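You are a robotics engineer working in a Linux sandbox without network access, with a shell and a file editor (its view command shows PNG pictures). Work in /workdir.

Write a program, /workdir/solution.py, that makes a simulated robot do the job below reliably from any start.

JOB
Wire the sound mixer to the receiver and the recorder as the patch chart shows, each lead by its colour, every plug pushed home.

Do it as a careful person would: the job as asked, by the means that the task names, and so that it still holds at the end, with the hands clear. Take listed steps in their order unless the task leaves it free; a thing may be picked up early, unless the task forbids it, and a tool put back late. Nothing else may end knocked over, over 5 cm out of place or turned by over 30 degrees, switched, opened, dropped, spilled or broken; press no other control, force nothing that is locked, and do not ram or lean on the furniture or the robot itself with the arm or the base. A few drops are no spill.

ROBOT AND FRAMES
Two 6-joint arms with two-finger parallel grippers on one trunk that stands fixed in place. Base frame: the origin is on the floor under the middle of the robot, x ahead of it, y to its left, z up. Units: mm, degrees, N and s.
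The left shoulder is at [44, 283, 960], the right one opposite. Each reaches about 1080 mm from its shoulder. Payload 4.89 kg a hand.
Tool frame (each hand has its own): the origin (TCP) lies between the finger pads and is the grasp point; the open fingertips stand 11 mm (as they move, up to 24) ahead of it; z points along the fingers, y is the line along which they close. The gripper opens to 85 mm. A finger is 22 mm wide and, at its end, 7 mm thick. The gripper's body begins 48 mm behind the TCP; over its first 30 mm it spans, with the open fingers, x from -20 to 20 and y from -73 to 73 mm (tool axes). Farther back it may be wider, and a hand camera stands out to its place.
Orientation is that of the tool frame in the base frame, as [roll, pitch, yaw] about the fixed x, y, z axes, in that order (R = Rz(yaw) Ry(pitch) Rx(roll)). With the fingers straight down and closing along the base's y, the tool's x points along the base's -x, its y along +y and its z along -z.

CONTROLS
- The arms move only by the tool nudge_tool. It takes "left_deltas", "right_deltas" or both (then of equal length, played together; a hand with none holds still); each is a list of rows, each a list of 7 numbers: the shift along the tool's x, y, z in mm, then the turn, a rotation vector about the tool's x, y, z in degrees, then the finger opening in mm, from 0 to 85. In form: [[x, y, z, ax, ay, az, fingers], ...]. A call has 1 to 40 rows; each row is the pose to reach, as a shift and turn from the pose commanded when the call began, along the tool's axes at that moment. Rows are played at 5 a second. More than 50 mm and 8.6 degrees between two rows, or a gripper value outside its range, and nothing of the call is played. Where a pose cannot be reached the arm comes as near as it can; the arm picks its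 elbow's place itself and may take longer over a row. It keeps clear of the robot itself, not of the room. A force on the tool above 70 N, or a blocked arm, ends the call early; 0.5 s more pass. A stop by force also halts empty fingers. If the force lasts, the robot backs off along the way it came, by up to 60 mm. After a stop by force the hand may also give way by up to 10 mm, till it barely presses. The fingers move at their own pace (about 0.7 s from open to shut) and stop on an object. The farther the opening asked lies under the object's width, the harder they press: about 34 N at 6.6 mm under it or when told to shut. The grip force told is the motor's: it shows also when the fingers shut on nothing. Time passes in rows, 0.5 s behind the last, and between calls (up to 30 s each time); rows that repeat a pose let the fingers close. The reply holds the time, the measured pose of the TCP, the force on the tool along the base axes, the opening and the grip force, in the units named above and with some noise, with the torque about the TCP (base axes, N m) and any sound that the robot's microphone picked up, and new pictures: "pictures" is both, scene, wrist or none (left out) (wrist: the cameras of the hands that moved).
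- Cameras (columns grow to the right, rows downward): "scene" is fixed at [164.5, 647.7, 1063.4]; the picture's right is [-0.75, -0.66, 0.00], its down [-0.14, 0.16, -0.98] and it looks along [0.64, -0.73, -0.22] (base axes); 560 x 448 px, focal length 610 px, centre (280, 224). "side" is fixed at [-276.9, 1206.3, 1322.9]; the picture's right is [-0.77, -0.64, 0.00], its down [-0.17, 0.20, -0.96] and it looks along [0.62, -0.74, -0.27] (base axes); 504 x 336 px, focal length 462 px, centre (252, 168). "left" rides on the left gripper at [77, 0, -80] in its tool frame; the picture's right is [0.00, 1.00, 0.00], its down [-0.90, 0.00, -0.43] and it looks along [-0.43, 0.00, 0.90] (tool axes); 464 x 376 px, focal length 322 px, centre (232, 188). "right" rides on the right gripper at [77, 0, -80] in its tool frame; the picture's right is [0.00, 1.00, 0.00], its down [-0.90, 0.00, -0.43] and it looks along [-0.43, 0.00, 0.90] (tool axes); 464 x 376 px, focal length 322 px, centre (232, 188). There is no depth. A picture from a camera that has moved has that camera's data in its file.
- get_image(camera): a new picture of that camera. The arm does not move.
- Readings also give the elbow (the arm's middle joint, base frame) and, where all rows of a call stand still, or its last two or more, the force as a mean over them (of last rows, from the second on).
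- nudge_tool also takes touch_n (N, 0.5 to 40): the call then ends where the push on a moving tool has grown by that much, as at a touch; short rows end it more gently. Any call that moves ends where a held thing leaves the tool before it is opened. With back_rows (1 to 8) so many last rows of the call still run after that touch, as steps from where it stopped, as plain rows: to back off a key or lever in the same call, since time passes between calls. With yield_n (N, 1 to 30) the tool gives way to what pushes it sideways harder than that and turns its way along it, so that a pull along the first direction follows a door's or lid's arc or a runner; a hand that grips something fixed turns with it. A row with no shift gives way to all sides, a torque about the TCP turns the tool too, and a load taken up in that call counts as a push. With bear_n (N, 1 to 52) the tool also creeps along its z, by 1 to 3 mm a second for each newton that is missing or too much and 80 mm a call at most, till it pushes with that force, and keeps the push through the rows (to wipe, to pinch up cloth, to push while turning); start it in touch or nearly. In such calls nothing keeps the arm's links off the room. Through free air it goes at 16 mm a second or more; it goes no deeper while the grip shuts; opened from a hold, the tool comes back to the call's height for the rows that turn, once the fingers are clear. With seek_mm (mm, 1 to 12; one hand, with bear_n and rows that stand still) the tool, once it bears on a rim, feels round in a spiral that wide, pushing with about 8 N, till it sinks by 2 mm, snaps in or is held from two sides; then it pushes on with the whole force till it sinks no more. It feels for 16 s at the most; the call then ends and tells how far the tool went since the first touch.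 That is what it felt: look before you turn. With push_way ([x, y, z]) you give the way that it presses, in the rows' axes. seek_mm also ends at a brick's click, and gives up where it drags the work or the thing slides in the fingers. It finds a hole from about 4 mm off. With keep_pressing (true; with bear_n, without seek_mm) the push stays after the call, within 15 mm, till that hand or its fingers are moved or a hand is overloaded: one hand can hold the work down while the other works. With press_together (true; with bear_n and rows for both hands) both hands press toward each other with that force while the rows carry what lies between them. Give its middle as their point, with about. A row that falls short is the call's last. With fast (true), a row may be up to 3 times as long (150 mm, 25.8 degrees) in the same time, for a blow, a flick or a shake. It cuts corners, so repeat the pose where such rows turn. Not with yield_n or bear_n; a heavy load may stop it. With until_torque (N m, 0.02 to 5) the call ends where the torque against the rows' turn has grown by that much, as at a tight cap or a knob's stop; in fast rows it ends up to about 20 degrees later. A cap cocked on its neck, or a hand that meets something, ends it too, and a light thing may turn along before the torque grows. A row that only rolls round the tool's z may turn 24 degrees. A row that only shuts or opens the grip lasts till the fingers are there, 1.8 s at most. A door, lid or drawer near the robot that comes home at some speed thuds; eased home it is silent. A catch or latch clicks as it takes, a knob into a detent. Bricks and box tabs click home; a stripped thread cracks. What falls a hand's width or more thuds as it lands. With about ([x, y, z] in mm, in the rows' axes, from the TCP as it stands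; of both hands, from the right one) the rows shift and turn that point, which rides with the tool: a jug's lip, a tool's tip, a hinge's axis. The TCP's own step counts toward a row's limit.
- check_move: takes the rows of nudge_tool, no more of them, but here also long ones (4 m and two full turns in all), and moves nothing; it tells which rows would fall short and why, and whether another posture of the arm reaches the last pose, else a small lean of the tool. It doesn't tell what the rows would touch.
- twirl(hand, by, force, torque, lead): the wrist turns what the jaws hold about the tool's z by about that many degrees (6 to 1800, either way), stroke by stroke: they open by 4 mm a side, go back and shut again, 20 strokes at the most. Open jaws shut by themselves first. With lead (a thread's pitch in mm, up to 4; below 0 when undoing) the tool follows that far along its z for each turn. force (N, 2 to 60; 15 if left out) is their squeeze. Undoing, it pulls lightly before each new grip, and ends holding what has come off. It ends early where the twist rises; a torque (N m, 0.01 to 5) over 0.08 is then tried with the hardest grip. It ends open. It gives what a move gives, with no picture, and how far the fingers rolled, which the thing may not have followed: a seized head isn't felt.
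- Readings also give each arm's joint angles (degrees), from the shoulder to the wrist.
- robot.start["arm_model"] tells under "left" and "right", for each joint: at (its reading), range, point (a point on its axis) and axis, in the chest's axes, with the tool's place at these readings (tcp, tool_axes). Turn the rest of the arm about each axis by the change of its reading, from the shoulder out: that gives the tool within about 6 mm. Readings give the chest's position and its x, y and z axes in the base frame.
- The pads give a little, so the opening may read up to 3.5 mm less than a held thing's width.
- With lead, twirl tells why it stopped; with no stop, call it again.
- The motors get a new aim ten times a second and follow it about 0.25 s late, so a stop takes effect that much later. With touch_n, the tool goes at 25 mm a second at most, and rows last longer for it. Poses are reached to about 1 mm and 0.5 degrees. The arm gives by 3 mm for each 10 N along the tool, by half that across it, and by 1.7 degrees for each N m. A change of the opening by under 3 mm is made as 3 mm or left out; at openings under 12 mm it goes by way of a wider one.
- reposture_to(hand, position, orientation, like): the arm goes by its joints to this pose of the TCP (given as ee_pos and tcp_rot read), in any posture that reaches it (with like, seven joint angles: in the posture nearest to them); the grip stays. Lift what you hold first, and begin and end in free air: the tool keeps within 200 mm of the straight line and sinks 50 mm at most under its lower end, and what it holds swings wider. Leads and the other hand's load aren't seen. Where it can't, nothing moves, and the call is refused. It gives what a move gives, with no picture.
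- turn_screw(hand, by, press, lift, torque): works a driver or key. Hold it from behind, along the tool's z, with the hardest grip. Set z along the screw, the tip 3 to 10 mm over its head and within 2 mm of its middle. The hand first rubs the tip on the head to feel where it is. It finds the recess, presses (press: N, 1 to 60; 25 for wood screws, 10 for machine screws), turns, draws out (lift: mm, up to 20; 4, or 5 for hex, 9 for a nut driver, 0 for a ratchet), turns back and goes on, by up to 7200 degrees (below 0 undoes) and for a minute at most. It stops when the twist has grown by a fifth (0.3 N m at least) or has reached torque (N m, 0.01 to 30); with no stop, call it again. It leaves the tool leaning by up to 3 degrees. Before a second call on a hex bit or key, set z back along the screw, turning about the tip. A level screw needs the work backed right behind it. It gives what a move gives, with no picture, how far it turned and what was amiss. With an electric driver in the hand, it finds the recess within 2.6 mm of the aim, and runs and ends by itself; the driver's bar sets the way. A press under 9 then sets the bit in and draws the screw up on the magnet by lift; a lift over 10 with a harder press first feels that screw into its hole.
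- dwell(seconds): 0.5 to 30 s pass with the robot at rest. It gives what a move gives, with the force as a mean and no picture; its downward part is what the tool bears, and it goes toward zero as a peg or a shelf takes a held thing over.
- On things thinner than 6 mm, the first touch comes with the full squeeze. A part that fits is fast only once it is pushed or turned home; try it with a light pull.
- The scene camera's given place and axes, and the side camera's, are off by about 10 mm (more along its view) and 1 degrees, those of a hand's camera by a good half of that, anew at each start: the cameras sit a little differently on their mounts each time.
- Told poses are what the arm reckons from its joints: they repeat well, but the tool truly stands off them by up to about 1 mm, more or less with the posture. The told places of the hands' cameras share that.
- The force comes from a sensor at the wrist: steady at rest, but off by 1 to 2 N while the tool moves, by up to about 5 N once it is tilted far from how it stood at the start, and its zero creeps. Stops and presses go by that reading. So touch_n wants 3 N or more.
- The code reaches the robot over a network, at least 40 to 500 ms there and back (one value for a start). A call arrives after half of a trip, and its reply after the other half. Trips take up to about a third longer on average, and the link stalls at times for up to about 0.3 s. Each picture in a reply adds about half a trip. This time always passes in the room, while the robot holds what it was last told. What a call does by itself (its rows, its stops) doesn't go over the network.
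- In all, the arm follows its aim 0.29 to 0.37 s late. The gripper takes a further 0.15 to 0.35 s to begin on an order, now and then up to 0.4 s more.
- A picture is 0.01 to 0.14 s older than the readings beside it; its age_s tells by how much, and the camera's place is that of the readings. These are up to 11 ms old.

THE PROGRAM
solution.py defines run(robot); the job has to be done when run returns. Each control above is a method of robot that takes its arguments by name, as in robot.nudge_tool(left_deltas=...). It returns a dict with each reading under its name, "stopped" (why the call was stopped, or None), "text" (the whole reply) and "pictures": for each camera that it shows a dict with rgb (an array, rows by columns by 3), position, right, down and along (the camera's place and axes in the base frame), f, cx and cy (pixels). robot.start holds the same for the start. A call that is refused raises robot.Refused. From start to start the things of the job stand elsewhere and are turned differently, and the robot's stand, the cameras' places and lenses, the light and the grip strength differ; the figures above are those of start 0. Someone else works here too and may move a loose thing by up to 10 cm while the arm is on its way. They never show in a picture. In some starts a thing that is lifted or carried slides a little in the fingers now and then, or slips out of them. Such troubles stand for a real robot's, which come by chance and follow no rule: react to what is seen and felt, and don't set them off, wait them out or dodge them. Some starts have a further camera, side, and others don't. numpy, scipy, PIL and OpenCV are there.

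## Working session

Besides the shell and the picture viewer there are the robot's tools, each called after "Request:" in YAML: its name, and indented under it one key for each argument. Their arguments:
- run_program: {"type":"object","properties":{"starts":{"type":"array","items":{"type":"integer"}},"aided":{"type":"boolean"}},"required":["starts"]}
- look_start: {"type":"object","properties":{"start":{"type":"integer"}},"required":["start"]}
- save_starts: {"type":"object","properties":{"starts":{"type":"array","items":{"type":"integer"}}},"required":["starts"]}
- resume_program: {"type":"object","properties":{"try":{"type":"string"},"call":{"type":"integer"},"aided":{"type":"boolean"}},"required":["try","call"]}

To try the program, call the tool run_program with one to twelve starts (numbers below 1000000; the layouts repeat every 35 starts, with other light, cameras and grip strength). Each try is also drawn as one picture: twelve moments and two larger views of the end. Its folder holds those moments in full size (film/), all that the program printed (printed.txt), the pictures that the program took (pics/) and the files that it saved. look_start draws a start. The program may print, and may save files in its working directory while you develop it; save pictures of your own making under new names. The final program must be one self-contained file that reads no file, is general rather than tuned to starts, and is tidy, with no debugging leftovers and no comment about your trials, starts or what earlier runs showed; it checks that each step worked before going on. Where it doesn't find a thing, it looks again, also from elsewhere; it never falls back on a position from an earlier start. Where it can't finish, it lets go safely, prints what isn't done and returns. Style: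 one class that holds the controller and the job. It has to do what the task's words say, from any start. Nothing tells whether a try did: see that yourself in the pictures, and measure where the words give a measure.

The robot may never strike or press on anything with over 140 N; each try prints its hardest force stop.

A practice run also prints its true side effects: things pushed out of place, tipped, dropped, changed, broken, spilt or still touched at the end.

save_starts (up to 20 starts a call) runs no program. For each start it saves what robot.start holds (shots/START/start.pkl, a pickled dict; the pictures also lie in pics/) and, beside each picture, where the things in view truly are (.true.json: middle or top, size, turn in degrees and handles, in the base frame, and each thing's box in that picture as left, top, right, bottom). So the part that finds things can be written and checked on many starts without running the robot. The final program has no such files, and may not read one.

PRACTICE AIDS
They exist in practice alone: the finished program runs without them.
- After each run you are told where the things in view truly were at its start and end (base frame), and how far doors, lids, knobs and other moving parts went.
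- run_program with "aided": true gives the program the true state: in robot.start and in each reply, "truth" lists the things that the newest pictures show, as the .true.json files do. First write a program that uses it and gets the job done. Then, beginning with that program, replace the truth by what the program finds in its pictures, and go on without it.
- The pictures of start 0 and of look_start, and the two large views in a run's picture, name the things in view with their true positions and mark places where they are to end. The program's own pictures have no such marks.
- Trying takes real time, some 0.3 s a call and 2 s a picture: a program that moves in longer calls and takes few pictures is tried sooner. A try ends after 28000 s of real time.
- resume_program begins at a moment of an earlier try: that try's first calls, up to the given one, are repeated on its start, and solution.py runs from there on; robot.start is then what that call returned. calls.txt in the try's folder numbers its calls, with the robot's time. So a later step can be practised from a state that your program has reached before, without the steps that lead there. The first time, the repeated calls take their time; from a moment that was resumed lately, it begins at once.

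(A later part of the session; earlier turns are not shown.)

```bash
cd /workdir && cat dev/p3_plugs.py; cat dev/devwrap.py; cat dev/build.sh
```

```text
# ---------------------------------------------------------------------------- plugs

def plug_pattern():
    """Named sets of points on and round a plug's outline: [along, across, bulge].

    Seen aslant, a round end bulges along the axis; the third number tells how far and which way.
    The points alternate between the plug's two sides.
    """
    def strip(along, across, bulge=0.0):
        return [(s, side * t, bulge) for s in along for t in across for side in (-1, 1)]

    barrel, pin = np.arange(-10.0, 13.0, 3.0), np.arange(24.0, 42.0, 2.5)
    return {name: np.array(points) for name, points in {
        'barrel': strip(barrel, (2.0,)) + strip((-12.0,), (1.0, 3.0)),
        'barrel_rim': strip(barrel, (5.5,)),
        'beside_barrel': strip(barrel, (8.0,)),
        'barrel_front': strip((13.8,), (1.0, 2.0, 3.0, 4.0), 6.0),
        'past_barrel': strip((16.2,), (1.0, 2.0, 3.0, 4.0), 6.0),
        'boot': strip((-23.8, -22.5, -21.0), (0.5, 1.5)) + strip((-19.0, -17.0), (1.0, 2.5), -2.0),
        'beside_boot': strip((-24.0, -22.0, -20.0), (5.0,), -3.0),
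        'past_boot': strip((-26.3, -28.0), (0.4, 1.0), -2.0),
        'behind': strip((-32.0, -36.0, -40.0), (4.5,)),
        'pin_rim': strip(pin, (2.2,)),
        'beside_pin': strip(pin, (4.5,)),
        'tip': strip((43.7,), (0.4, 1.2), 1.0),
        'past_tip': strip((46.5,), (0.4, 1.2), 1.0),
    }.items()}


PLUG_PARTS = plug_pattern()
PLUG_POINTS = np.vstack(list(PLUG_PARTS.values()))
PLUG_SPLITS = np.cumsum([len(points) for points in PLUG_PARTS.values()])[:-1]


def plug_layers(view, scale):
    """The maps that plugs and cords are told by, for a picture with that many pixels to the mm."""
    def disc(radius):
        return cv2.getStructuringElement(cv2.MORPH_ELLIPSE, (2 * int(np.clip(radius * scale, 2, 30)) + 1,) * 2)

    layers = colour_maps(view)
    value = cv2.GaussianBlur(view.rgb.max(2).astype(np.float32), (0, 0), 0.6) + 4.0
    around = cv2.morphologyEx(value, cv2.MORPH_CLOSE, disc(9))
    ridges = value / cv2.morphologyEx(value, cv2.MORPH_OPEN, disc(4))
    coloured = np.max(list(layers.values()), axis=0)
    pale = (1 - coloured) * ramp(value / np.percentile(value, 80), 0.3, 0.5)
    layers.update(white=ramp(value / around, 0.5, 0.85) * pale, coloured=coloured, light=np.log(value),
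                  black=ramp(value / around, 0.6, 0.25) * (1 - coloured),
                  white_cord=ramp(ridges, 1.04, 1.14) * ramp(balanced_hsv(view)[1], 0.25, 0.12) * pale,
                  chroma=np.log(np.ptp(cv2.GaussianBlur(view.rgb, (0, 0), 0.6), axis=2) + 10.0))
    return {name: layer.astype(np.float32) for name, layer in layers.items()}


def plug_cues(view, layers, colour, middles, ways):
    """How well each part of plugs with these middles and axes shows in the picture (about 0 to 1)."""
    rays = unit(middles - view.eye)
    across = unit(np.cross(ways, rays))
    slant = np.abs(np.sum(ways * rays, -1))
    slant = np.minimum(slant / np.sqrt(1 - slant ** 2), 1.5)
    along = PLUG_POINTS[:, 0] + PLUG_POINTS[:, 2] * slant[:, None]
    points = middles[:, None] + along[..., None] * ways[:, None] + PLUG_POINTS[:, 1, None] * across[:, None]
    seen = {name: dict(zip(PLUG_PARTS, np.split(sample(view, layers[name], points), PLUG_SPLITS, axis=1)))
            for name in (colour, 'light', 'chroma', 'coloured')}

    def step(layer, high, low, full):
        return np.tanh((seen[layer][high] - seen[layer][low]) / full)

    def both_sides(values):
        return np.sqrt(np.maximum(values.reshape(len(values), -1, 2).mean(1), 0.03).prod(1))

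    def over_boot(part):
        return np.tanh((seen['light'][part] - seen['light']['boot'].mean(1, keepdims=True)) / 0.9)

    rim = step('light', 'beside_pin', 'pin_rim', 0.3)
    cues = SimpleNamespace(
        barrel=seen[colour]['barrel'].mean(1),
        boot=both_sides(over_boot('beside_boot')),
        tail=over_boot('past_boot').mean(1),
        pin=np.maximum(both_sides(rim), both_sides(-rim)) * (1 - seen['coloured']['pin_rim'].mean(1)) ** 0.5,
        tip=np.abs(step('light', 'past_tip', 'tip', 0.3).mean(1)))
    if colour == 'white':
        cues.sides = both_sides(np.abs(step('light', 'barrel_rim', 'beside_barrel', 0.12)))
        cues.front = step('light', 'barrel_front', 'past_barrel', 0.25).mean(1)
        cues.barrel = cues.barrel * (1.03 - both_sides(seen['coloured']['behind']))
    else:
        cues.sides = both_sides(step('chroma', 'barrel_rim', 'beside_barrel', 0.7))
        cues.front = step('chroma', 'barrel_front', 'past_barrel', 0.7).mean(1)
        cues.reversed = np.maximum(seen[colour]['pin_rim'].mean(1) - seen[colour]['past_boot'].mean(1), 0.0)
    return cues


def lying_match(view, layers, colour, middles, ways):
    """How well whole plugs with these middles and axes fit the picture (about 0 to 1)."""
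    cues = plug_cues(view, layers, colour, middles, ways)
    boot = np.maximum(0.6 * cues.boot + 0.4 * cues.tail, 0.0)
    pin = 0.75 * cues.pin + 0.25 * cues.tip
    outline = np.maximum(0.65 * cues.sides + 0.35 * cues.front, 0.0)
    if colour == 'white':
        return cues.barrel * boot ** 0.5 * (0.7 * outline + 0.3 * pin)
    return (0.5 + 0.5 * cues.barrel) * (0.55 * outline + 0.25 * boot + 0.2 * pin) - 0.2 * cues.reversed


def find_plugs(view, z, colours, where):
    """Plugs of these colours with their axes level at z, among the points that where() allows."""
    scale = view.f / np.linalg.norm(on_level(view, view.centre, z) - view.eye)
    layers = plug_layers(view, scale)
    turns = np.arange(0.0, 360.0, 10.0)
    found = []
    for colour in colours:
        def match(places):
            return lying_match(view, layers, colour, places[:, :3], heading(places[:, 3]))

        if colour == 'white':
            marks, offset = cv2.GaussianBlur(layers['black'], (0, 0), 2 * scale), 20.0
        else:
            strength = layers[colour] * np.exp(layers['chroma'])
            marks, offset = cv2.GaussianBlur(strength, (0, 0), 5 * scale) / 60.0, 0.0
        seeds = on_level(view, peaks(marks, 2 * int(5 * scale) + 1, 0.3), z)
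        for seed in seeds[where(seeds) & in_sight(view, seeds)][:40]:
            places = np.vstack([np.c_[seed + (offset + slide) * heading(turns), turns] for slide in (-5, 0, 5)])
            scores = match(places)
            first = places[scores.argmax()]
            others = np.abs(wrap(places[:, 3] - first[3])) > 25
            for start in (first, places[others][scores[others].argmax()], first + [0, 0, 0, 180]) if scores.max() > 0.2 else []:
                place, quality = climb(match, start, (1.6, 1.6, 0, 4))
                axis = place[:3] + np.outer([BOOT_END, -35, 0, PIN_END], heading(place[3]))
                if quality > 0.35:
                    found.append(SimpleNamespace(colour=colour, place=np.r_[place[:3], wrap(place[3])], quality=quality,
                                                 boot=axis[0], whole=in_sight(view, axis).all()))
    plugs = []
    for plug in sorted(found, key=lambda plug: (plug.colour == 'white', -plug.quality)):
        if all(np.linalg.norm(plug.boot - other.boot) > 9 and np.linalg.norm(plug.place[:2] - other.place[:2])
               > (18 if plug.colour == other.colour else 9) for other in plugs):
            plugs.append(plug)
    return sorted((plug for plug in plugs if plug.whole), key=lambda plug: -plug.quality), layers


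def surroundings(view, layers, plug, plugs):
    """What else lies on and beside a plug: a grid of [along, across] in mm, with cords as 1 and plugs as 10."""
    along, across = np.mgrid[-70:70.1, -25:25.1]
    place = plug.place
    points = place[:3] + along[..., None] * heading(place[3]) + across[..., None] * heading(place[3] + 90.0)
    cords = {colour: sample(view, layers[colour], points) for colour in HUES}
    cords['white'] = sample(view, layers['white_cord'], points)
    own = np.abs(across) < np.where(np.abs(along + 2) < 20, BARREL_RADIUS + 2, PIN_RADIUS + 2)
    cords[plug.colour] *= ~own
    cords['white'] *= ~own | (np.abs(along) < 12)
    things = np.max(list(cords.values()), axis=0)
    for other in plugs:
        if other is not plug:
            local = (points - other.place[:3]) @ heading(other.place[3] + np.array([0.0, 90.0])).T
            radius = np.where(local[..., 0] < BARREL_END, BARREL_RADIUS, PIN_RADIUS)
            things[(local[..., 0] > BOOT_END + 5) & (local[..., 0] < PIN_END) & (np.abs(local[..., 1]) < radius)] = 10.0
    return SimpleNamespace(along=along, across=np.abs(across), things=things)


def clutter(around, entry, width):
    """How much lies in a strip of this half-width about the plug's axis, a finger wide at this spot along it."""
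    return around.things[(np.abs(around.along - entry) < 13) & (around.across < width)].sum()


def boot_slide(view, middle, way, reach):
    """How far along its axis a plug lies ahead of where it is thought to be, by its black boot; None if unseen."""
    along = np.arange(-29.0, -11.9, 0.25)
    radius = np.interp(along, [-25.1, -25, -15, -12], [2.3, 2.7, 4.5, BARREL_RADIUS])
    pattern = ramp(np.abs(along + 20.6), 4.3, 5.3)
    across = unit(np.cross(way, view.eye - middle))
    slides, asides = np.mgrid[-reach:reach + 0.1:0.2, -2:2.1:1.0].reshape(2, -1)
    ridge = middle + along[:, None] * way + radius[:, None] * np.cross(across, way)
    light = sample(view, np.log(view.rgb.max(2) + np.float32(4)),
                   ridge + (slides[:, None] * way + asides[:, None] * across)[:, None])
    scores = correlation(100 * light, pattern)
    best = scores.argmax()
    contrast = light[best, pattern == 1].mean() - light[best, pattern == 0].mean()
    return float(slides[best]) if scores[best] > 0.72 and contrast > 0.25 and abs(slides[best]) < reach - 0.3 else None


import pickle as _pk, traceback as _tb, time as _time
np.set_printoptions(precision=1, suppress=True, linewidth=250, floatmode='maxprec')
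class Dev(Patcher):
    def __init__(self, robot):
        self.f = open('log.txt', 'w'); self.pics = []; self.calls = 0; self.t0 = _time.time()
        super().__init__(robot)
    def note(self, *w):
        print('#', *w, file=self.f, flush=True)
    def play(self, hand, rows, **o):
        r = super().play(hand, rows, **o); self.calls += 1
        import inspect
        who = '<'.join(f.function for f in inspect.stack(0)[1:5] if f.function not in ('move', 'play', 'picture', 'shift', 'fly', 'run'))
        extra = [l[:110] for l in r['text'].split('\n') if not l.startswith(('left_', 'right_', 'time', 'chest', 'left joints', 'right joints', 'stopped in', 'stops so far', 'picture')) and l.strip()]
        st = r['stopped'] and ('TOUCH' if 'as much as was asked' in r['stopped'] else 'STOP ' + r['stopped'][:150])
        tag = ''
        if o.get('pictures'):
            p = dict(r['pictures'][hand]); p['position'] = self.pose(hand)[:3] + tool_axes(self.pose(hand)[3:]) @ self.camera_at[hand]; p['png'] = cv2.imencode('.png', p.pop('rgb'))[1]
            self.pics.append(dict(call=self.calls, who=who, hand=hand, pic=p, pose=self.pose(hand), width=r[hand + '_grip_width'], truth=r.get('truth'),
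                                  mount=self.mount[hand].copy(), boxes={k: v.copy() for k, v in self.boxes.items()}, filled=set(self.filled), table=self.table_z(hand), hold=getattr(self, 'dev_hold', None)))
            tag = f'PIC{len(self.pics) - 1}'
        print(self.calls, r['time'], hand[0], who, self.pose(hand), 'F', np.array(r[hand + '_wrist_force']), 'w', r[hand + '_grip_width'], st or '', tag, extra or '', file=self.f, flush=True)
        return r
    def held_axis(self, hold):
        self.pics[-1]['hold'] = dict(vars(hold))
        return super().held_axis(hold)
def run(robot):
    d = Dev(robot)
    try:
        d.run()
    except Exception:
        _tb.print_exc(file=d.f); print(_tb.format_exc()[-400:])
    finally:
        d.note('END filled', len(d.filled), 'tries', {k: v for k, v in d.tries.items() if v > 1}, 'real', round(_time.time() - d.t0))
        _pk.dump(dict(pics=d.pics, labels=d.labels, mount=d.mount), open('pics.pkl', 'wb'))
cd /workdir; cat dev/p1_head.py dev/p2_nuts.py dev/p3_plugs.py dev/p4_ctl.py > dev/sol.py; cat dev/sol.py dev/devwrap.py > solution.py; python3 -m py_compile solution.py
```

```bash
cd /workdir && sed -n 1,420p dev/p4_ctl.py
```

```text
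# ---------------------------------------------------------------------------- the robot

def hand_spheres(opening):
    """Spheres [x, y, z, radius] in the tool frame that stand for the fingers, the hand and its camera."""
    gap = opening / 2
    finger = [(8, gap + 3.5, 21, 3.5), (8, gap + 4.5, 11, 4.5), (7, gap + 6, 1, 6), (7, gap + 8, -12, 7),
              (7, gap + 25.5, -27, 7), (7, gap * 0.75 + 33.5, -37, 7), (7, gap * 0.5 + 41.5, -48, 7),
              (7, 58, -68, 8), (13, gap + 8, -27, 7), (13, 13, -55, 7)]
    spheres = [(sx * x, sy * y, z, r) for x, y, z, r in finger for sx in (-1, 1) for sy in (-1, 1)]
    spheres += [(0, 0, -100, 40), (0, 0, -160, 45), (0, 0, -242, 70), (-48, 0, -108, 26), (83, 0, -92, 24)]
    return np.array(spheres, float)


class Patcher:
    """Finds the boxes and the plugs with the hand cameras and puts in one plug after another."""

    GRIP_OPENING = 22.0
    LOOK_OPENING = 85.0
    TRAVEL_HEIGHT = 125.0
    HANGING_HEIGHT = 520.0
    # How far the hand may lean away from a box that a plug lies beside, and how far it may then stand off the plug.
    LEANS = ((0, 0), (5, 0), (10, 0), (14, 0), (17, 0), (20, 0), (17, 2), (20, 2), (20, 3.5))
    # Where along a lying plug the fingers may come down, and how wide they then stand.
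    ENTRIES = ((0, 22), (0, 18), (-12, 18), (12, 18), (-24, 18), (-40, 12), (-54, 12), (30, 12))

    def __init__(self, robot):
        self.robot = robot
        self.state = dict(robot.start)
        self.opening = {hand: min(85.0, robot.start[hand + '_grip_width']) for hand in HANDS}
        self.arms = {hand: self.arm_geometry(robot.start['arm_model'][hand]) for hand in HANDS}
        self.parked = dict.fromkeys(HANDS, False)
        self.camera_at = {hand: (robot.start['pictures'][hand]['position'] - self.pose(hand)[:3])
                          @ tool_axes(self.pose(hand)[3:]) for hand in HANDS}
        self.mount = {hand: np.zeros(6) for hand in HANDS}
        self.table = dict.fromkeys(HANDS, USUAL_TABLE_Z)
        self.hands = list(HANDS)
        self.calibrated = set()
        self.bench_yaw = 0.0
        self.boxes = {}
        self.labels = {}
        self.colour_of = {socket: colour for colour, sockets in CHART.items() for socket in sockets}
        self.filled = set()
        self.snapped = set()
        self.loose = {}
        self.hidden = set()
        self.lanes = {}
        self.tries = dict.fromkeys(self.colour_of, 0)
        self.done = set()

    def note(self, *words):
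        pass

    # ------------------------------------------------------------------------ reach and room

    def arm_geometry(self, model):
        """The few lengths that decide what an arm reaches."""
        points = np.array(model['point']) + self.state['chest position']
        across, tool = np.array(model['axis'][1]), np.array(model['tool_axes'][2])
        tcp = np.array(model['tcp']) + self.state['chest position']
        wrist = tcp - tool * ((tcp - points[5]) @ tool)
        links = np.diff(points[[1, 3, 4]], axis=0)
        return SimpleNamespace(
            base=points[0], aside=(wrist - points[0]) @ across, tool=np.linalg.norm(tcp - wrist),
            wrist=np.linalg.norm(wrist - points[5]),
            length=np.linalg.norm(links - np.outer(links @ across, across), axis=1).sum())

    def posture(self, hand, pose):
        """At this pose: the bearing of the arm, the angle of its last joint, and the mm it could stretch farther."""
        arm, axes = self.arms[hand], tool_axes(pose[3:])
        out = pose[:3] - arm.tool * axes[:, 2] - arm.base
        radius = np.linalg.norm(out[:2])
        ahead = bearing(out) - np.degrees(np.arcsin(arm.aside / max(radius, 200)))
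        across = heading(ahead + 90.0)
        wrist_axis = unit(np.cross(axes[:, 2], across))
        spare = arm.length - 10 - np.linalg.norm(out - arm.aside * across - arm.wrist * wrist_axis)
        return ahead, bearing(-wrist_axis @ axes), spare if radius > 330 else -1.0

    def spare_reach(self, hand, pose):
        """By how many mm the arm could stretch farther at this pose; negative where it cannot take it."""
        _, twist, spare = self.posture(hand, pose)
        return spare if abs(twist) < 165 else -1.0

    def in_box_frame(self, name, points):
        """Points as [depth behind the box's front, left of its middle, height over the table]."""
        place = self.boxes[name]
        frame = np.stack([heading(place[2]), heading(place[2] + 90.0), UP], -1)
        return (points - [*place[:2], self.table_z()]) @ frame

    def box_distance(self, points):
        """How far points are from the nearest box or knob."""
        distance = np.full(points.shape[:-1], np.inf)
        for name in self.boxes:
            local = self.in_box_frame(name, points)
            outside = np.abs(local - [BOX_DEPTH / 2, 0, 0]) - [BOX_DEPTH / 2, BOX_WIDTH[name] / 2, BOX_HEIGHT]
            distance = np.minimum(distance, np.linalg.norm(np.maximum(outside, 0), axis=-1))
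            for left in SOCKETS[name].values():
                outside = np.stack([np.hypot(local[..., 0] - KNOB_DEPTH, local[..., 1] - left) - KNOB_RADIUS,
                                    local[..., 2] - KNOB_HEIGHT], -1)
                distance = np.minimum(distance, np.linalg.norm(np.maximum(outside, 0), axis=-1))
        return distance

    def clearance(self, pose, opening, but=None):
        """The hand's least distance from the boxes, the plugs in them (but one), the chart and the table."""
        spheres = hand_spheres(opening)
        centres = pose[:3] + spheres[:, :3] @ tool_axes(pose[3:]).T
        distance = self.box_distance(centres)
        for name, label in self.filled - {but}:
            local = self.in_box_frame(name, centres) - [0, SOCKETS[name][label], SOCKET_HEIGHT]
            local[:, 0] -= np.clip(local[:, 0], -40, 0)
            distance = np.minimum(distance, np.linalg.norm(local, axis=1) - BARREL_RADIUS)
        if 'mixer' in self.boxes:
            distance = np.minimum(distance, BOX_DEPTH + 15 - self.in_box_frame('mixer', centres)[:, 0])
        distance[-5:] = np.minimum(distance[-5:], centres[-5:, 2] - self.table_z() - 15)
        return float(np.min(distance - spheres[:, 3]))

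    def table_z(self, hand=None):
        """The table's height as this hand's arm reckons it."""
        if hand in self.calibrated:
            return self.table[hand]
        return float(np.mean([self.table[hand] for hand in self.calibrated or HANDS]))

    def bench_point(self, ahead, left, height=0.0):
        """A point measured from the middle of the mixer's front, on the table."""
        return (np.array([*self.boxes['mixer'][:2], self.table_z() + height])
                + ahead * heading(self.bench_yaw) + left * heading(self.bench_yaw + 90.0))

    def on_bench(self, points):
        """Points as [ahead, left] of the middle of the mixer's front."""
        return (points[..., :3] - self.bench_point(0, 0)) @ heading(self.bench_yaw + np.array([0.0, 90.0])).T

    def mouth(self, socket, hand=None):
        """A socket's place: [x, y, z, yaw]."""
        name, label = socket
        place = self.boxes[name]
        point = np.array([*place[:2], self.table_z(hand) + SOCKET_HEIGHT]) + SOCKETS[name][label] * heading(place[2] + 90.0)
        return np.r_[point, place[2]]

    # ------------------------------------------------------------------------ moving

    def pose(self, hand):
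        turn = Rotation.from_euler('xyz', self.state[hand + '_tcp_rot'], degrees=True)
        yaw, roll, pitch = turn.as_euler('ZXY', degrees=True)
        return np.r_[self.state[hand + '_ee_pos'], yaw, roll, wrap(180.0 - pitch)]

    def play(self, hand, rows, **options):
        reply = self.robot.nudge_tool(**{hand + '_deltas': [[float(v) for v in row] for row in rows]}, **options)
        self.state.update(reply)
        return reply

    def move(self, hand, goal, step=40.0, **options):
        """Goes straight to a pose. True unless a touch or a force stopped the hand on its way."""
        self.parked[hand] = False
        while True:
            start = self.pose(hand)
            turn = sum(self.posture(hand, goal)[:2]) - sum(self.posture(hand, start)[:2])
            change = goal - start
            change[3] = turn + wrap(change[3] - turn)
            count = int(np.ceil(max(np.linalg.norm(change[:3]) / step, np.abs(change[3:]).sum() / 8.0, 1)))
            axes = tool_axes(start[3:])
            played = min(count, 40 if np.abs(change[3:]).sum() < 160 else 18)
            poses = start + np.outer(np.arange(1, played + 1) / count, change)
            rows = [[*((pose[:3] - start[:3]) @ axes),
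                     *Rotation.from_matrix(axes.T @ tool_axes(pose[3:])).as_rotvec(degrees=True),
                     self.opening[hand]] for pose in poses]
            if self.play(hand, rows, **options)['stopped']:
                return False
            if played == count:
                return True
            if np.abs(self.pose(hand)[:3] - poses[-1, :3]).max() > 20:
                return False

    def shift(self, hand, by, **options):
        return self.move(hand, self.pose(hand) + np.r_[by, 0, 0, 0], **options)

    def carry(self, hand, goal):
        """Takes a held plug to a pose. False if it was lost, or its cord is caught on something."""
        for _ in range(3):
            if self.move(hand, goal, touch_n=4.5):
                return True
            if not self.holding(hand):
                break
        return False

    def set_fingers(self, hand, opening):
        """Opens or shuts the fingers and tells how wide they stand."""
        self.opening[hand] = opening
        return self.play(hand, [[0, 0, 0, 0, 0, 0, opening]] * 3)[hand + '_grip_width']

    def travel(self, hand, goal, opening):
        """Goes to a pose by a way above the boxes, with the other hand put aside. True if it got there."""
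        for other in set(HANDS) - {hand}:
            self.park(other)
        return self.fly(hand, goal, opening)

    def fly(self, hand, goal, opening):
        level = self.table_z() + self.TRAVEL_HEIGHT
        start = self.pose(hand)
        if start[2] < level - 10:
            self.shift(hand, (level - start[2]) * UP)
        self.opening[hand] = opening
        if goal[2] < level - 10:
            self.move(hand, np.r_[goal[:2], level, goal[3:]])
            self.move(hand, goal, touch_n=8)
        else:
            self.move(hand, goal)
        return np.abs(wrap(self.pose(hand) - goal)).max() < 5

    def park(self, hand):
        if not self.parked[hand]:
            base = self.arms[hand].base
            outward = 20.0 * np.sign(base[1])
            goal = np.r_[base[:2] + 450 * heading(outward)[:2], self.table_z() + 310, outward, 0, 0]
            self.fly(hand, goal, self.LOOK_OPENING)
            self.parked[hand] = True

    # ------------------------------------------------------------------------ looking

    def picture(self, hand):
        """A picture of the hand's camera, placed by the tool's reading so that sight and motion agree."""
        picture = self.play(hand, [[0, 0, 0, 0, 0, 0, self.opening[hand]]], pictures='wrist')['pictures'][hand]
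        pose = self.pose(hand)
        return {**picture, 'position': pose[:3] + tool_axes(pose[3:]) @ self.camera_at[hand]}

    def view(self, hand):
        return make_view(self.picture(hand), self.mount[hand])

    def viewpoint(self, target, distance, angles, hands, aim=20.0):
        """A hand and a pose, as near to these angles as reach allows, with the target aim degrees off the fingers."""
        ray = np.array([-np.sin(np.radians(aim)), 0.0, np.cos(np.radians(aim))])
        best, least = None, np.inf
        for change in VIEW_CHANGES:
            effort = np.abs(change) @ [0.4, 1.0, 0.8]
            if effort >= least:
                break
            turned = np.add(angles, change)
            pose = np.r_[target - tool_axes(turned) @ (self.camera_at['left'] + distance * ray), turned]
            for hand in hands:
                spare = self.spare_reach(hand, pose)
                cost = effort + 10 * (1 - ramp(spare, 0, 250)) + 8 * (hand not in self.calibrated) + 3 * self.parked[hand]
                if (spare > 0 and cost < least and pose[2] > self.table_z() + 80 and turned[2] < 55
                        and self.clearance(pose, self.LOOK_OPENING) > 12):
                    best, least = (hand, pose), cost
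        return best

    def look(self, target, distance, angles, hands=HANDS, aim=20.0):
        """The hand that looked at the target and its view; None for both where no hand can."""
        while choice := self.viewpoint(target, distance, angles, [hand for hand in hands if hand in self.hands], aim):
            hand, pose = choice
            if self.calibrate(hand):
                self.travel(hand, pose, self.LOOK_OPENING)
                return hand, self.view(hand)
        return None, None

    def find_boxes(self):
        """Finds the three boxes by their rows of sockets, beginning from where the leads lie."""
        stretches = [lead_stretch(make_view(picture), USUAL_TABLE_Z + 3)
                     for picture in self.robot.start['pictures'].values()]
        guesses = [(middle + 110 * heading(yaw), yaw) for middle, yaw, length in
                   sorted(stretches, key=lambda stretch: -stretch[2]) if length > 150][:2]
        guesses += [(820 * heading(yaw), yaw) for yaw in (0.0, 35.0, -35.0)]
        for point, yaw in guesses:
            if self.search_box('mixer', point, yaw, (-70, 70, -210, 210)):
                break
        else:
            raise LookupError('the mixer was not found')
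        self.bench_yaw = self.boxes['mixer'][2]
        for name, side in (('receiver', 1), ('recorder', -1)):
            point = self.bench_point(0, side * (BOX_WIDTH['mixer'] / 2 + BOX_WIDTH[name] / 2 + 30))
            if not self.search_box(name, point, self.bench_yaw, side * np.array([0, 60, -60, 180, -490])):
                raise LookupError(f'the {name} was not found')
        self.bench_yaw = float(np.median([place[2] for place in self.boxes.values()]))
        self.hands = [hand for hand in HANDS if any(
            self.socket_roll(hand, socket, 20) is not None for socket in self.colour_of)]

    def search_box(self, name, point, yaw, offsets):
        """Looks along the row of boxes until this one's sockets show, and learns its lettering."""
        for distance in (330, 260):
            for offset in offsets:
                z = self.table_z() + SOCKET_HEIGHT
                target = np.r_[point[:2], z] + offset * heading(yaw + 90.0)
                choice = self.viewpoint(target, distance, (yaw, 0, 35), self.hands)
                if choice is None:
                    continue
                self.travel(*choice, self.LOOK_OPENING)
                view = self.view(choice[0])
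                match = match_row(find_nuts(view, yaw, z), name, yaw)
                if match:
                    self.boxes[name] = match[0]
                    self.labels[name] = sample(view, ink(view), label_band(name, match[0][None], z)[0])
                    return True
        return False

    def calibrate(self, hand):
        """Finds how the hand's camera sits on its mount, and the table's height, from views of the sockets.

        True if that is known now. A hand for which it fails is not used any more.
        """
        for _ in range(2):
            if hand in self.calibrated:
                break
            sightings = []
            side = np.sign(self.arms[hand].base[1])
            targets = [self.bench_point(0, side * left, SOCKET_HEIGHT) for left in (170, 0, -170)]
            target = min(targets, key=lambda point: np.linalg.norm(point - self.arms[hand].base))
            for distance, yaw, roll, tilt in ((340, 0, 0, 30), (250, 30, 0, 30), (220, 0, 20, 35), (220, 0, 0, 10),
                                              (220, 0, -20, 35), (250, -30, 0, 30), (280, 0, 0, 45)):
                choice = self.viewpoint(target, distance, (self.bench_yaw + yaw, roll, tilt), [hand])
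                if choice and self.travel(*choice, self.LOOK_OPENING):
                    sightings += self.sight_sockets(self.picture(hand), hand)
            self.fit_mount(hand, sightings)
        if hand not in self.calibrated:
            self.hands.remove(hand)
        return hand in self.calibrated

    def sight_sockets(self, picture, hand):
        """(picture, box, socket's index, pixel) for each known socket whose nut shows."""
        view, z = make_view(picture, self.mount[hand]), self.table_z() + SOCKET_HEIGHT
        nuts = find_nuts(view, self.bench_yaw, z)
        sightings = []
        for name, place in self.boxes.items():
            for index, point in enumerate(socket_points(name, place, z)):
                near = [nut for nut in nuts if np.linalg.norm(nut.point - point) < 18 and nut.quality > 0.76]
                if near:
                    sightings.append((picture, name, index, max(near, key=lambda nut: nut.quality).pixel))
        return sightings

    def fit_mount(self, hand, sightings):
        names = sorted({name for _, name, _, _ in sightings})
        if len(sightings) < 12:
            return

        def errors(values):
            places = dict(zip(names, values[7:].reshape(-1, 3)))
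            views = {id(picture): picture for picture, _, _, _ in sightings}
            views = {key: make_view(picture, values[:6]) for key, picture in views.items()}
            seen = [project(views[id(picture)], socket_points(name, places[name], values[6])[index]) - pixel
                    for picture, name, index, pixel in sightings]
            return np.r_[np.ravel(seen) / 0.4, (values - guess) / doubt]

        guess = np.r_[np.zeros(6), self.table_z() + SOCKET_HEIGHT, np.ravel([self.boxes[name] for name in names])]
        doubt = np.r_[4, 4, 8, 0.7, 0.7, 0.7, 20, [30, 30, 3] * len(names)]
        fit = least_squares(errors, least_squares(errors, guess, loss='soft_l1').x, loss='cauchy', f_scale=2)
        misses = 0.4 * np.hypot(*fit.fun[:2 * len(sightings)].reshape(-1, 2).T)
        self.note('calibration', hand, len(sightings), fit.x, np.percentile(misses, [50, 80, 100]))
        self.boxes.update(zip(names, fit.x[7:].reshape(-1, 3)))
        if np.percentile(misses, 80) < 1.5:
            self.mount[hand], self.table[hand] = fit.x[:6], fit.x[6] - SOCKET_HEIGHT
            self.calibrated.add(hand)

    def learn_labels(self):
        """Takes each box's lettering afresh with a calibrated camera, to follow the box by later."""
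        for name in self.boxes:
            for distance, roll in ((260, 0), (300, 10), (300, -10), (350, 0)):
                middle = np.r_[self.boxes[name][:2], self.table_z() + SOCKET_HEIGHT]
                hand, view = self.look(middle, distance, (self.boxes[name][2], roll, 40), aim=15)
                if view is None:
                    continue
                z = self.table_z(hand) + SOCKET_HEIGHT
                match = match_row(find_nuts(view, self.bench_yaw, z), name, self.bench_yaw)
                if match:
                    def errors(place):
                        points = socket_points(name, place, z)
                        return np.ravel([project(view, points[index]) - nut.pixel for index, nut in match[1].items()])

                    self.boxes[name] = least_squares(errors, match[0]).x
                    self.labels[name] = sample(view, ink(view), label_band(name, self.boxes[name][None], z)[0])
                    self.note('label', name, self.boxes[name])
                    break
            else:
                raise LookupError(f'the {name} could not be seen well')

    def follow_box(self, name, hand, view):
        """Takes the box's present place from its lettering. True if it was found."""
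        empty = [left for label, left in SOCKETS[name].items() if (name, label) not in self.filled]
        for reach in (16, 120):
            place, quality = locate_box(view, name, self.labels[name], empty, self.boxes[name],
                                        self.table_z(hand) + SOCKET_HEIGHT, reach)
            self.note('box', name, place, round(quality, 2))
            if quality > 0.5:
                self.boxes[name] = place
                return True
        return False

    def spot_plugs(self, hand, view):
        """The loose plugs in a view, on the table or on a box, and the view's maps."""
        table = self.table_z(hand)

        def unplugged(points):
            free = np.ones(len(points), bool)
            for socket in self.filled:
                mouth = self.mouth(socket)
                for out in (12, 30):
                    pixel = project(view, mouth[:3] - out * heading(mouth[3]))
                    free &= np.linalg.norm(points - on_level(view, pixel, points[:1, 2].sum()), axis=1) > 13
            return free

        def on_table(points):
            up_the_ray = points + (view.eye - points) * (BOX_HEIGHT - 15) / (view.eye[2] - table)
            local = self.on_bench(points)
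            return (unplugged(points) & (self.box_distance(points) > 0) & (self.box_distance(up_the_ray) > 0)
                    & (local[:, 0] < BOX_DEPTH) & (local[:, 0] > -330) & (np.abs(local[:, 1]) < 700))

        def on_box(points):
            return self.box_distance(points - 15 * UP) <= 0

        colours = [colour for colour, ends in CHART.items() if not self.filled >= set(ends)]
        plugs, layers = find_plugs(view, table + BARREL_RADIUS, colours, on_table)
        raised, _ = find_plugs(view, table + BOX_HEIGHT + BARREL_RADIUS + 1, [c for c in colours if c in HUES], on_box)
        plugs += [plug for plug in raised if plug.quality > 0.55]
        self.note('spotted', [(plug.colour, plug.place.round(1).tolist(), round(plug.quality, 2)) for plug in plugs])
        return [plug for plug in plugs if plug.quality > 0.45], layers

    def survey(self, wanted):
        """Looks over the table, from ever more places, until the plugs for these sockets have been seen."""
        if self.hidden >= set(wanted):
            return
        lefts = [self.on_bench(self.loose.pop(socket))[1] for socket in wanted if socket in self.loose]
        seen, found = [], {}
```

```bash
cd /workdir && sed -n 420,900p dev/p4_ctl.py
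```

```text
        seen, found = [], {}
        for ahead, offsets, distance, yaw, tilt in (
                (-105, (*lefts, 0, 290, -290, 520, -520), 330, 0, 0), (40, (250, 0, -250), 330, 0, 0),
                (-80, (150, -150, 430, -430), 260, 35, 0), (-150, (300, 0, -300), 330, 0, 30)):
            for left in sorted(offsets, key=lambda left: abs(left - np.mean(lefts or 0))):
                angles = (self.bench_yaw + yaw * np.sign(left), 0, tilt - 10)
                hand, view = self.look(self.bench_point(ahead, left), distance, angles, aim=17)
                if view is not None:
                    seen = sorted(seen + self.spot_plugs(hand, view)[0], key=lambda plug: -plug.quality)
                    found = self.assign(seen)
                if all(socket in found and found[socket].quality > 0.6 for socket in wanted):
                    break
            if all(socket in found for socket in wanted):
                break
        else:
            self.hidden = set(self.colour_of) - set(found)
        self.loose.update({socket: plug.place for socket, plug in found.items()})

    def assign(self, plugs):
        """{socket: plug} for plugs in order of quality: a lead's plug that lies or points outward is its outer one."""
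        found = {}
        for colour, (inner, outer) in CHART.items():
            def outward(plug):
                return self.side_of(inner) * self.on_bench(plug.place[:3] + 150 * heading(plug.place[3]))[1]

            free = [socket for socket in (inner, outer) if socket not in self.filled]
            ends = []
            for plug in plugs:
                if plug.colour == colour and all(np.linalg.norm(plug.place[:2] - end.place[:2]) > 45 for end in ends):
                    ends.append(plug)
            if len(ends) >= len(free):
                found.update(zip(free, sorted(ends[:len(free)], key=outward)))
            elif ends:
                found[outer if outward(ends[0]) > 150 else inner] = ends[0]
        return found

    # ------------------------------------------------------------------------ picking up

    def grip_pose(self, place, roll, tilt, height=0.3, along=-1.0):
        """The pose at which the shut fingers hold a plug, their lowest corner so high over what it lies on."""
        axes = tool_axes((place[3], roll, tilt))
        corner = 11 * abs(axes[2, 0]) + (BARREL_RADIUS + 7.5) * abs(axes[2, 1])
        bite = (BARREL_RADIUS - height - corner) / -axes[2, 2]
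        point = place[:3] + along * heading(place[3])
        return np.r_[point + (bite - FINGERTIP) * axes[:, 2], place[3], roll, tilt], bite

    def socket_roll(self, hand, socket, tilt):
        """The least roll with which this hand, so tilted, reaches a socket; None if there is none."""
        mouth = self.mouth(socket)
        for roll in (0, 8, -8, 16, -16, 24, -24, 30, -30):
            axes = tool_axes((mouth[3], roll, tilt))
            pose = np.r_[mouth[:3] - 16 * heading(mouth[3]) - 20 * axes[:, 2], mouth[3], roll, tilt]
            farther = pose + np.r_[18 * heading(mouth[3]) + 15 * UP, 0, 0, 0]
            if self.spare_reach(hand, farther) > 0 and self.clearance(pose, 16, socket) > 0:
                return roll
        return None

    def plan_grip(self, place, socket):
        """The best hand, roll, tilt and spot to take a lying plug with, and whether that grip can put it in."""
        best = None
        for hand, tilt in product(self.hands, (0, 10, 20, 30, 40)):
            socket_roll = self.socket_roll(hand, socket, tilt)
            for (lean, aside), side in product(self.LEANS, (1, -1)):
                roll, spot = side * lean, place - np.r_[side * aside * heading(place[3] + 90.0), 0]
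                pose, bite = self.grip_pose(spot, roll, tilt)
                spare = min(self.spare_reach(hand, pose), self.spare_reach(hand, pose + np.r_[40 * UP, 0, 0, 0]))
                if spare < 0 or bite + 11 * np.tan(np.radians(tilt)) < 1.4:
                    continue
                room = self.clearance(pose, self.GRIP_OPENING)
                cost = (100 * (socket_roll is None) + 0.3 * abs(socket_roll or 0) + 0.5 * tilt + lean + 3 * aside
                        + 0.02 * tilt * lean + 12 * (1 - ramp(room, 1, 6)) + 6 * (1 - ramp(spare, 0, 150))
                        + 8 * (self.arms[hand].base[1] * self.side_of(socket) < 0))
                if room >= 1 and (best is None or cost < best.cost):
                    best = SimpleNamespace(hand=hand, roll=roll, tilt=tilt, cost=cost, place=spot,
                                           direct=socket_roll is not None)
        return best

    def close_up(self, end, socket):
        """Looks straight down on one end of a lead: its place, what lies round it, and the grip that takes it to a socket.

        None if that plug cannot be found or gripped.
        """
        for _ in range(4):
            if end not in self.loose:
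                self.survey([end])
            if end not in self.loose:
                break
            place = self.loose[end]
            grip = self.plan_grip(place, socket)
            hand, view = self.look(place[:3], 175, (place[3], 0, -12), [grip.hand] if grip else HANDS, aim=14)
            if view is None:
                break
            plugs, layers = self.spot_plugs(hand, view)
            plug = next((plug for plug in plugs if plug.colour == self.colour_of[end]
                         and np.linalg.norm(plug.place[:2] - place[:2]) < 120), None)
            if plug is None:
                self.survey([end])
                if end not in self.loose:
                    break
                continue
            self.loose[end] = plug.place
            grip = self.plan_grip(plug.place, socket)
            if np.abs(wrap(plug.place - place)).max() < 30 and (grip is None or grip.hand == hand):
                return grip and self.size_up(grip, surroundings(view, layers, plug, plugs), end)
        return None

    def size_up(self, grip, around, end):
        """A close look's outcome: the best ways in for the fingers, and whether other leads block even those."""
        place = grip.place
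        pose, _ = self.grip_pose(place, grip.roll, grip.tilt)
        costs = {(entry, opening): clutter(around, entry, opening / 2 + 8) + 10 * (opening < self.GRIP_OPENING)
                 + 20 * (entry != 0) + 15 * (entry > 0) + 0.3 * abs(entry) for entry, opening in self.ENTRIES
                 if self.clearance(pose + np.r_[entry * heading(place[3]), 0, 0, 0], opening) > 0.5}
        covered = clutter(around, 0, BARREL_RADIUS) > 25
        self.note('pick', end, place, grip, [round(clutter(around, 0, BARREL_RADIUS)), round(min(costs.values()))])
        return SimpleNamespace(place=place, grip=grip, entries=sorted(costs, key=costs.get)[:3],
                               blocked=min(costs.values()) > (90 if covered else 250))

    def pick(self, sight):
        """Takes the plug of a close look off the table. It gives the hold, or None."""
        if sight is None:
            return None
        grip, way = sight.grip, heading(sight.place[3])
        hand = grip.hand
        self.hidden.clear()
        pose, _ = self.grip_pose(sight.place, grip.roll, grip.tilt)
        for entry, opening in sight.entries:
            rise = self.land(hand, pose + np.r_[entry * way, 0, 0, 0], opening)
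            self.note('landed', entry, opening, rise)
            if rise < 5.5:
                break
        else:
            self.release(hand)
            return None
        if opening < 18 and self.clearance(self.pose(hand), 32) > 1 and grip.roll == 0:
            self.set_fingers(hand, 32.0)
        if entry:
            self.set_fingers(hand, self.GRIP_OPENING)
        self.move(hand, pose + np.r_[max(rise + 0.5 - 4.0 * abs(np.sin(np.radians(grip.roll))), -1) * UP, 0, 0, 0], step=10)
        hold = self.close_on(hand, sight.place)
        if hold is None:
            self.release(hand)
            return None
        hold.direct = grip.direct
        self.carry(hand, self.pose(hand) + np.r_[-55 * tool_axes(pose[3:])[:, 2] - 16 * way + 10 * UP, 0, 0, 0])
        return hold

    def land(self, hand, pose, opening):
        """Lowers the fingers to a pose until they touch, and tells how far above it they stopped."""
        back = np.r_[-tool_axes(pose[3:])[:, 2], 0, 0, 0]
        if np.abs(wrap(self.pose(hand) - pose)).max() < 60:
            self.shift(hand, 25 * back[:3])
            self.opening[hand] = opening
            self.move(hand, pose + 35 * back)
        elif not self.travel(hand, pose + 75 * back, opening):
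            return np.inf
        if self.move(hand, pose + 9 * back, touch_n=5):
            self.move(hand, pose - 3 * back, step=1.5, touch_n=3.5)
        return self.pose(hand)[2] - pose[2]

    def close_on(self, hand, place):
        """Shuts the fingers on a plug at this place. It gives the hold if the plug sits well in them."""
        self.set_fingers(hand, 0.0)
        view, pose = self.view(hand), self.pose(hand)
        middle = (place[:3] - pose[:3]) @ tool_axes(pose[3:]) * [1, 0, 1]
        hold = SimpleNamespace(hand=hand, middle=middle, roll=pose[4], tilt=pose[5], taken_at=place)
        slide = boot_slide(view, *self.held_axis(hold), 9)
        self.note('closed', slide, hold)
        if slide is None or not self.holding(hand):
            return None
        hold.middle = middle + slide * heading(pose[3]) @ tool_axes(pose[3:])
        return hold

    def held_axis(self, hold):
        """The held plug's middle and the way it points."""
        pose = self.pose(hold.hand)
        axes = tool_axes(pose[3:])
        return pose[:3] + axes @ hold.middle, axes @ tool_axes((0, 0, hold.tilt))[0]

    def holding(self, hand):
        return 12.0 < self.state[hand + '_grip_width'] < 15.5

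    def check_hold(self, hold, view):
        """True if the plug still sits in the fingers as it did when they shut."""
        slide = boot_slide(view, *self.held_axis(hold), 6)
        self.note('hold', slide)
        return self.holding(hold.hand) and slide is not None and abs(slide) < 1.5

    def reach_toward(self, grip, place, target):
        """The place nearest to the target, on the way to it, at which this grip can lay a plug down."""
        for share in np.arange(1.0, 0.0, -0.05):
            spot = place + share * np.r_[target[:3] - place[:3], wrap(target[3] - place[3])]
            pose, _ = self.grip_pose(np.r_[spot[:2], target[2], spot[3]], grip.roll, grip.tilt)
            if (min(self.spare_reach(grip.hand, pose + np.r_[lift * UP, 0, 0, 0]) for lift in (0, 60)) > 15
                    and self.clearance(pose, self.GRIP_OPENING) > 1):
                return np.r_[spot[:2], target[2], spot[3]]
        return place

    def lay_down(self, hold, place):
        """Lays what the hand holds down at this place and lets go. False if the plug was lost on the way."""
        hand = hold.hand
        if self.state[hand + '_grip_width'] > 2:
            pose = self.holding_pose(hold, place[:3], place[3], hold.roll)
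            fingers = tool_axes(pose[3:])[:, 2]
            if not self.carry(hand, pose - np.r_[60 * fingers, 0, 0, 0]):
                pose[:2] = self.pose(hand)[:2]
            if self.state[hand + '_grip_width'] > 2 and self.move(hand, pose - np.r_[15 * fingers, 0, 0, 0], touch_n=8):
                self.move(hand, pose + np.r_[1 * UP, 0, 0, 0], step=3, touch_n=6)
        kept = self.holding(hand)
        self.release(hand)
        return kept

    def release(self, hand):
        """Opens the fingers and draws them back."""
        self.set_fingers(hand, self.GRIP_OPENING)
        pose = self.pose(hand)
        self.shift(hand, -35 * tool_axes(pose[3:])[:, 2] - 3 * heading(pose[3]))

    # ------------------------------------------------------------------------ plugging in

    def holding_pose(self, hold, point, yaw, roll, extra_tilt=0.0):
        """The pose that brings the held plug's middle to a point, level and pointing at this yaw."""
        angles = (yaw, roll, hold.tilt + extra_tilt)
        return np.r_[point - tool_axes(angles) @ hold.middle, angles]

    def insert(self, hold, socket):
        """Carries the held plug to its socket and pushes it in. False if it is still in the hand, or lost."""
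        hand, name = hold.hand, socket[0]
        mouth = self.mouth(socket, hand)
        roll = self.socket_roll(hand, socket, hold.tilt) or 0
        stand_off = mouth[:3] - 85 * heading(mouth[3]) + 85 * UP
        if not self.carry(hand, self.holding_pose(hold, stand_off, mouth[3], roll / 2, max(0.0, 40 - hold.tilt))):
            return False
        view = self.view(hand)
        if not (self.check_hold(hold, view) and self.follow_box(name, hand, view)):
            return False
        mouth = self.mouth(socket, hand)
        way = heading(mouth[3])

        def at(depth, lift=0.0, aside=0.0):
            tip = mouth[:3] + depth * way + lift * UP + aside * heading(mouth[3] + 90.0)
            return self.holding_pose(hold, tip - PIN_END * way, mouth[3], roll)

        self.move(hand, at(-25, 25))
        self.move(hand, at(-14), touch_n=8)
        for lift, aside in ((0, 0), (2.2, 0), (-2.2, 0), (0, 2.2), (0, -2.2), (4.4, 0), (-4.4, 0)):
            self.move(hand, at(-7, lift, aside))
            free_force = self.state[hand + '_wrist_force'] @ way
            if not self.check_hold(hold, self.view(hand)):
                break
            self.move(hand, at(13, lift, aside), step=2, touch_n=15)
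            self.note('entered', (self.pose(hand) - at(0))[:3] @ way)
            if (self.pose(hand) - at(0))[:3] @ way < 5:
                continue
            if not self.push_home(hand, socket):
                self.shift(hand, -6 * way, step=1.5)
                self.note('pull', self.state[hand + '_wrist_force'] @ way - free_force)
                if self.state[hand + '_wrist_force'] @ way - free_force < 1.5:
                    break
            self.filled.add(socket)
            self.loose.pop(socket, None)
            self.release(hand)
            return True
        self.move(hand, at(-30), step=10)
        self.move(hand, at(-40, 40))
        return False

    def push_home(self, hand, socket):
        """Pushes the held plug straight on into its socket, harder where it sticks. True if it snapped home."""
        way = heading(self.mouth(socket)[3])
        for force in (27, 40):
            start = self.pose(hand)
            self.shift(hand, 50 * way, step=2, touch_n=force)
            self.note('pushed', 'snap' in self.state['text'], (self.pose(hand) - start)[:3] @ way)
            if 'snap' in self.state['text']:
                self.snapped.add(socket)
                return True
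        return False

    def inspect(self, name):
        """{socket: how far its plug stands out} for a box's filled sockets: infinite if empty, None if hidden."""
        gaps = dict.fromkeys(socket for socket in self.filled if socket[0] == name)
        for distance, roll, tilt in ((250, 0, 28), (230, 15, 22), (230, -15, 22), (280, 0, 40)):
            unseen = [socket for socket, gap in gaps.items() if gap is None]
            if not unseen:
                break
            middle = np.mean([self.mouth(socket)[:3] for socket in unseen], axis=0)
            hand, view = self.look(middle, distance, (self.boxes[name][2], roll, tilt), aim=18)
            if view is None or not self.follow_box(name, hand, view):
                continue
            nuts = find_nuts(view, self.boxes[name][2], self.table_z(hand) + SOCKET_HEIGHT)
            for socket in unseen:
                mouth = self.mouth(socket, hand)
                slide = boot_slide(view, mouth[:3] - (BARREL_END + 12) * heading(mouth[3]), heading(mouth[3]), 18)
                if slide is not None:
                    gaps[socket] = 12 - slide
                elif any(nut.quality > 0.76 and np.linalg.norm(nut.point - mouth[:3]) < 4 for nut in nuts):
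                    gaps[socket] = np.inf
        self.note('gaps', gaps)
        return gaps

    def reseat(self, socket, gap):
        """Grips a plug that stands out of its socket by this much and pushes it home."""
        choices = [(hand, roll, tilt) for tilt in (0, 10, 20, 30, 40) for hand in self.calibrated
                   for roll in [self.socket_roll(hand, socket, tilt)] if roll is not None]
        hand, roll, tilt = min(choices, key=lambda choice: abs(choice[1]) + choice[2])
        mouth = self.mouth(socket, hand)
        place = mouth - np.r_[(BARREL_END + gap) * heading(mouth[3]), 0]
        angles = (mouth[3], roll, tilt)
        fingers = tool_axes(angles)[:, 2]
        pose = np.r_[place[:3] - 2 * heading(mouth[3]) - 18 * fingers, angles]
        if self.travel(hand, pose - np.r_[45 * fingers, 0, 0, 0], self.GRIP_OPENING):
            if self.move(hand, pose, step=5, touch_n=10) and self.close_on(hand, place):
                self.push_home(hand, socket)
            self.release(hand)

    # ------------------------------------------------------------------------ the job

    def left_of(self, socket):
        return self.on_bench(self.mouth(socket))[1]

    def side_of(self, socket):
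        """1 if this socket's lead runs to the left of the mixer, -1 if to the right."""
        return np.sign(self.left_of(CHART[self.colour_of[socket]][1]))

    def resting_place(self, socket, left, lane=None):
        """A place in its lead's lane, or in this one, for a socket's plug, pointing away from the lead's other end."""
        points_left = self.side_of(socket) * (-1 if socket[0] == 'mixer' else 1)
        point = self.bench_point(lane or self.lanes[self.colour_of[socket]], left, BARREL_RADIUS)
        return np.r_[point, self.bench_yaw + 90.0 * points_left]

    def share_lanes(self):
        """Gives each lead a strip of the table, clear of its edge, in the order in which the outer plugs lie."""
        def ahead(colour):
            return [-110, *(self.on_bench(self.loose[end])[0] for end in CHART[colour] if end in self.loose)][-1]

        for side in (-1, 1):
            colours = sorted((c for c, (inner, _) in CHART.items() if self.side_of(inner) == side), key=ahead, reverse=True)
            self.lanes.update(zip(colours, -78 + 18 * (len(colours) - 1) - 36 * np.arange(len(colours))))

    def has_room(self, outer):
        """True if a hand reaches far enough to this lead's side to lay the lead out there."""
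        pose, _ = self.grip_pose(self.resting_place(outer, self.side_of(outer) * (CORD_LENGTH + 20)), 0, 0)
        return any(self.spare_reach(hand, pose) > 15 for hand in self.hands)

    def relay(self, end, target):
        """Takes up one end of a lead and lays it down at a place, or as near it as the hand reaches. True if it did."""
        for _ in range(3):
            sight = self.close_up(end, end)
            if sight is None or sight.blocked:
                break
            if hold := self.pick(sight):
                self.loose[end] = self.reach_toward(hold, sight.place, target)
                if self.lay_down(hold, self.loose[end]):
                    return True
        return False

    def clear_edge(self):
        """Brings back the plugs that lie on the table's very edge, before a pull on their cords tips them over it."""
        for end, place in list(self.loose.items()):
            ahead, left = self.on_bench(place)
            if ahead < 15 - TABLE_DEPTH:
                self.relay(end, self.resting_place(end, left + 15 * np.sin(np.radians(place[3] - self.bench_yaw)), 40 - TABLE_DEPTH))

    def draw(self, inner, outer):
        """Pulls a lead by its outer plug along its lane, until the inner plug lies before the mixer's sockets."""
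        target = self.resting_place(outer, self.left_of(inner) / 2 + self.side_of(outer) * (CORD_LENGTH + 70))
        if self.relay(outer, target) and inner in self.loose:
            lead = self.loose[inner][:3] - self.loose[outer][:3]
            self.loose[inner][:3] = self.loose[outer][:3] + (CORD_LENGTH - 2 * BOOT_END) * unit(lead)

    def lift_out(self, inner, outer):
        """Lifts a lead clear of the others by a free plug and trails it in from its own side. It gives the hold."""
        hold = self.pick(self.close_up(outer, inner)) or self.pick(self.close_up(inner, inner))
        if hold is None:
            return None
        hand, side = hold.hand, self.side_of(outer)
        lane = np.clip(self.lanes[self.colour_of[inner]], -150, -80)

        def hanging(left, height=self.HANGING_HEIGHT):
            return self.holding_pose(hold, self.bench_point(lane + 50, left, height), self.bench_yaw, 0, 40 - hold.tilt)

        lefts = [left for left in side * np.arange(-100.0, CORD_LENGTH + 140, 20) + self.left_of(inner) / 2
                 if self.spare_reach(hand, hanging(left)) > 20]
        middle = np.mean([self.on_bench(self.loose[end])[1] for end in (inner, outer) if end in self.loose])
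        self.note('lift', inner, middle, lefts[-1:])
        if lefts and self.carry(hand, hanging(min(lefts, key=lambda left: abs(left - middle)))):
            if self.move(hand, hanging(lefts[-1]), step=20) and self.move(hand, hanging(self.left_of(inner) + side * 90, 170), step=20):
                self.loose[outer] = self.resting_place(outer, lefts[-1] - side * 90)
        hold.taken_at = self.resting_place(inner, self.left_of(inner))
        return hold

    def connect(self, socket):
        """Takes the plug for this socket and puts it in, or at least where it can be taken better."""
        inner, outer = CHART[self.colour_of[socket]]
        sight = self.close_up(socket, socket)
        self.tries[socket] += 1
        if socket == inner and not self.filled & {inner, outer} and self.has_room(outer) and (
                sight is None or sight.blocked or self.tries[socket] % 3 == 0
                or self.side_of(inner) * (self.left_of(inner) - self.on_bench(sight.place)[1]) > 170):
            hold = self.lift_out(inner, outer)
            self.tries[socket] += 2 * (hold is None)
        elif sight is None or sight.blocked and self.tries[socket] < 3:
            self.tries[socket] += 2
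            return
        else:
            hold = self.pick(sight)
        if hold and not (hold.direct and self.insert(hold, socket)):
            place = hold.taken_at
            if not hold.direct:
                place = self.reach_toward(hold, place, self.resting_place(socket, self.left_of(socket)))
            self.lay_down(hold, place)
            self.loose[socket] = place

    def wire(self, sockets):
        """Fills those of these sockets that are empty, in their order, but putting off the troublesome ones."""
        while missing := [socket for socket in sockets if socket not in self.filled and self.tries[socket] < 9]:
            self.connect(min(missing, key=lambda socket: self.tries[socket] // 3))

    def verify(self):
        """Looks at every plug put in and pushes home those that stand out. It gives the sockets found right."""
        right = set()
        for name in self.boxes:
            for socket, gap in self.inspect(name).items():
                if gap is None:
                    gap = 0.0 if socket in self.snapped else 4.0
                if gap < 2.2:
                    right.add(socket)
                    continue
                self.snapped.discard(socket)
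                if np.isfinite(gap):
                    self.reseat(socket, gap)
                else:
                    self.filled.remove(socket)
        return right

    def patch(self):
        """Wires the leads in an order in which no cord comes to lie on a plug that still waits."""
        def inner_first(leads):
            return sorted((inner for inner, _ in leads), key=lambda s: (self.side_of(s), -self.side_of(s) * self.left_of(s)))

        def outer_first(leads):
            return sorted((outer for _, outer in leads), key=lambda s: (-self.side_of(s), abs(self.left_of(s))))

        self.survey(list(self.colour_of))
        self.share_lanes()
        self.clear_edge()
        self.wire([socket for socket, place in self.loose.items() if place[2] > self.table_z() + BOX_HEIGHT])
        cramped = [ends for ends in CHART.values() if not self.has_room(ends[1])]
        self.wire(outer_first(cramped))
        self.wire(inner_first(cramped))
        for colour in self.lanes:
            if self.filled.isdisjoint(CHART[colour]):
                self.draw(*CHART[colour])
        for _ in range(3):
            self.wire(inner_first(CHART.values()))
            self.wire(outer_first(CHART.values()))
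            self.done = self.verify()
            if len(self.done) == len(self.colour_of):
                break

    def run(self):
        try:
            self.find_boxes()
            self.learn_labels()
            self.patch()
        except (LookupError, self.robot.Refused) as trouble:
            print(f'Stopped: {trouble}.')
        for hand in HANDS:
            if self.opening[hand] == 0:
                self.shift(hand, (self.table_z() + FINGERTIP - self.pose(hand)[2]) * UP, touch_n=5)
                self.release(hand)
        for hand in HANDS:
            self.park(hand)
        for (name, label), colour in self.colour_of.items():
            if (name, label) not in self.done:
                print(f'Not done: the {colour} plug is not known to be home in {label} of the {name}.')


def run(robot):
    Patcher(robot).run()
```

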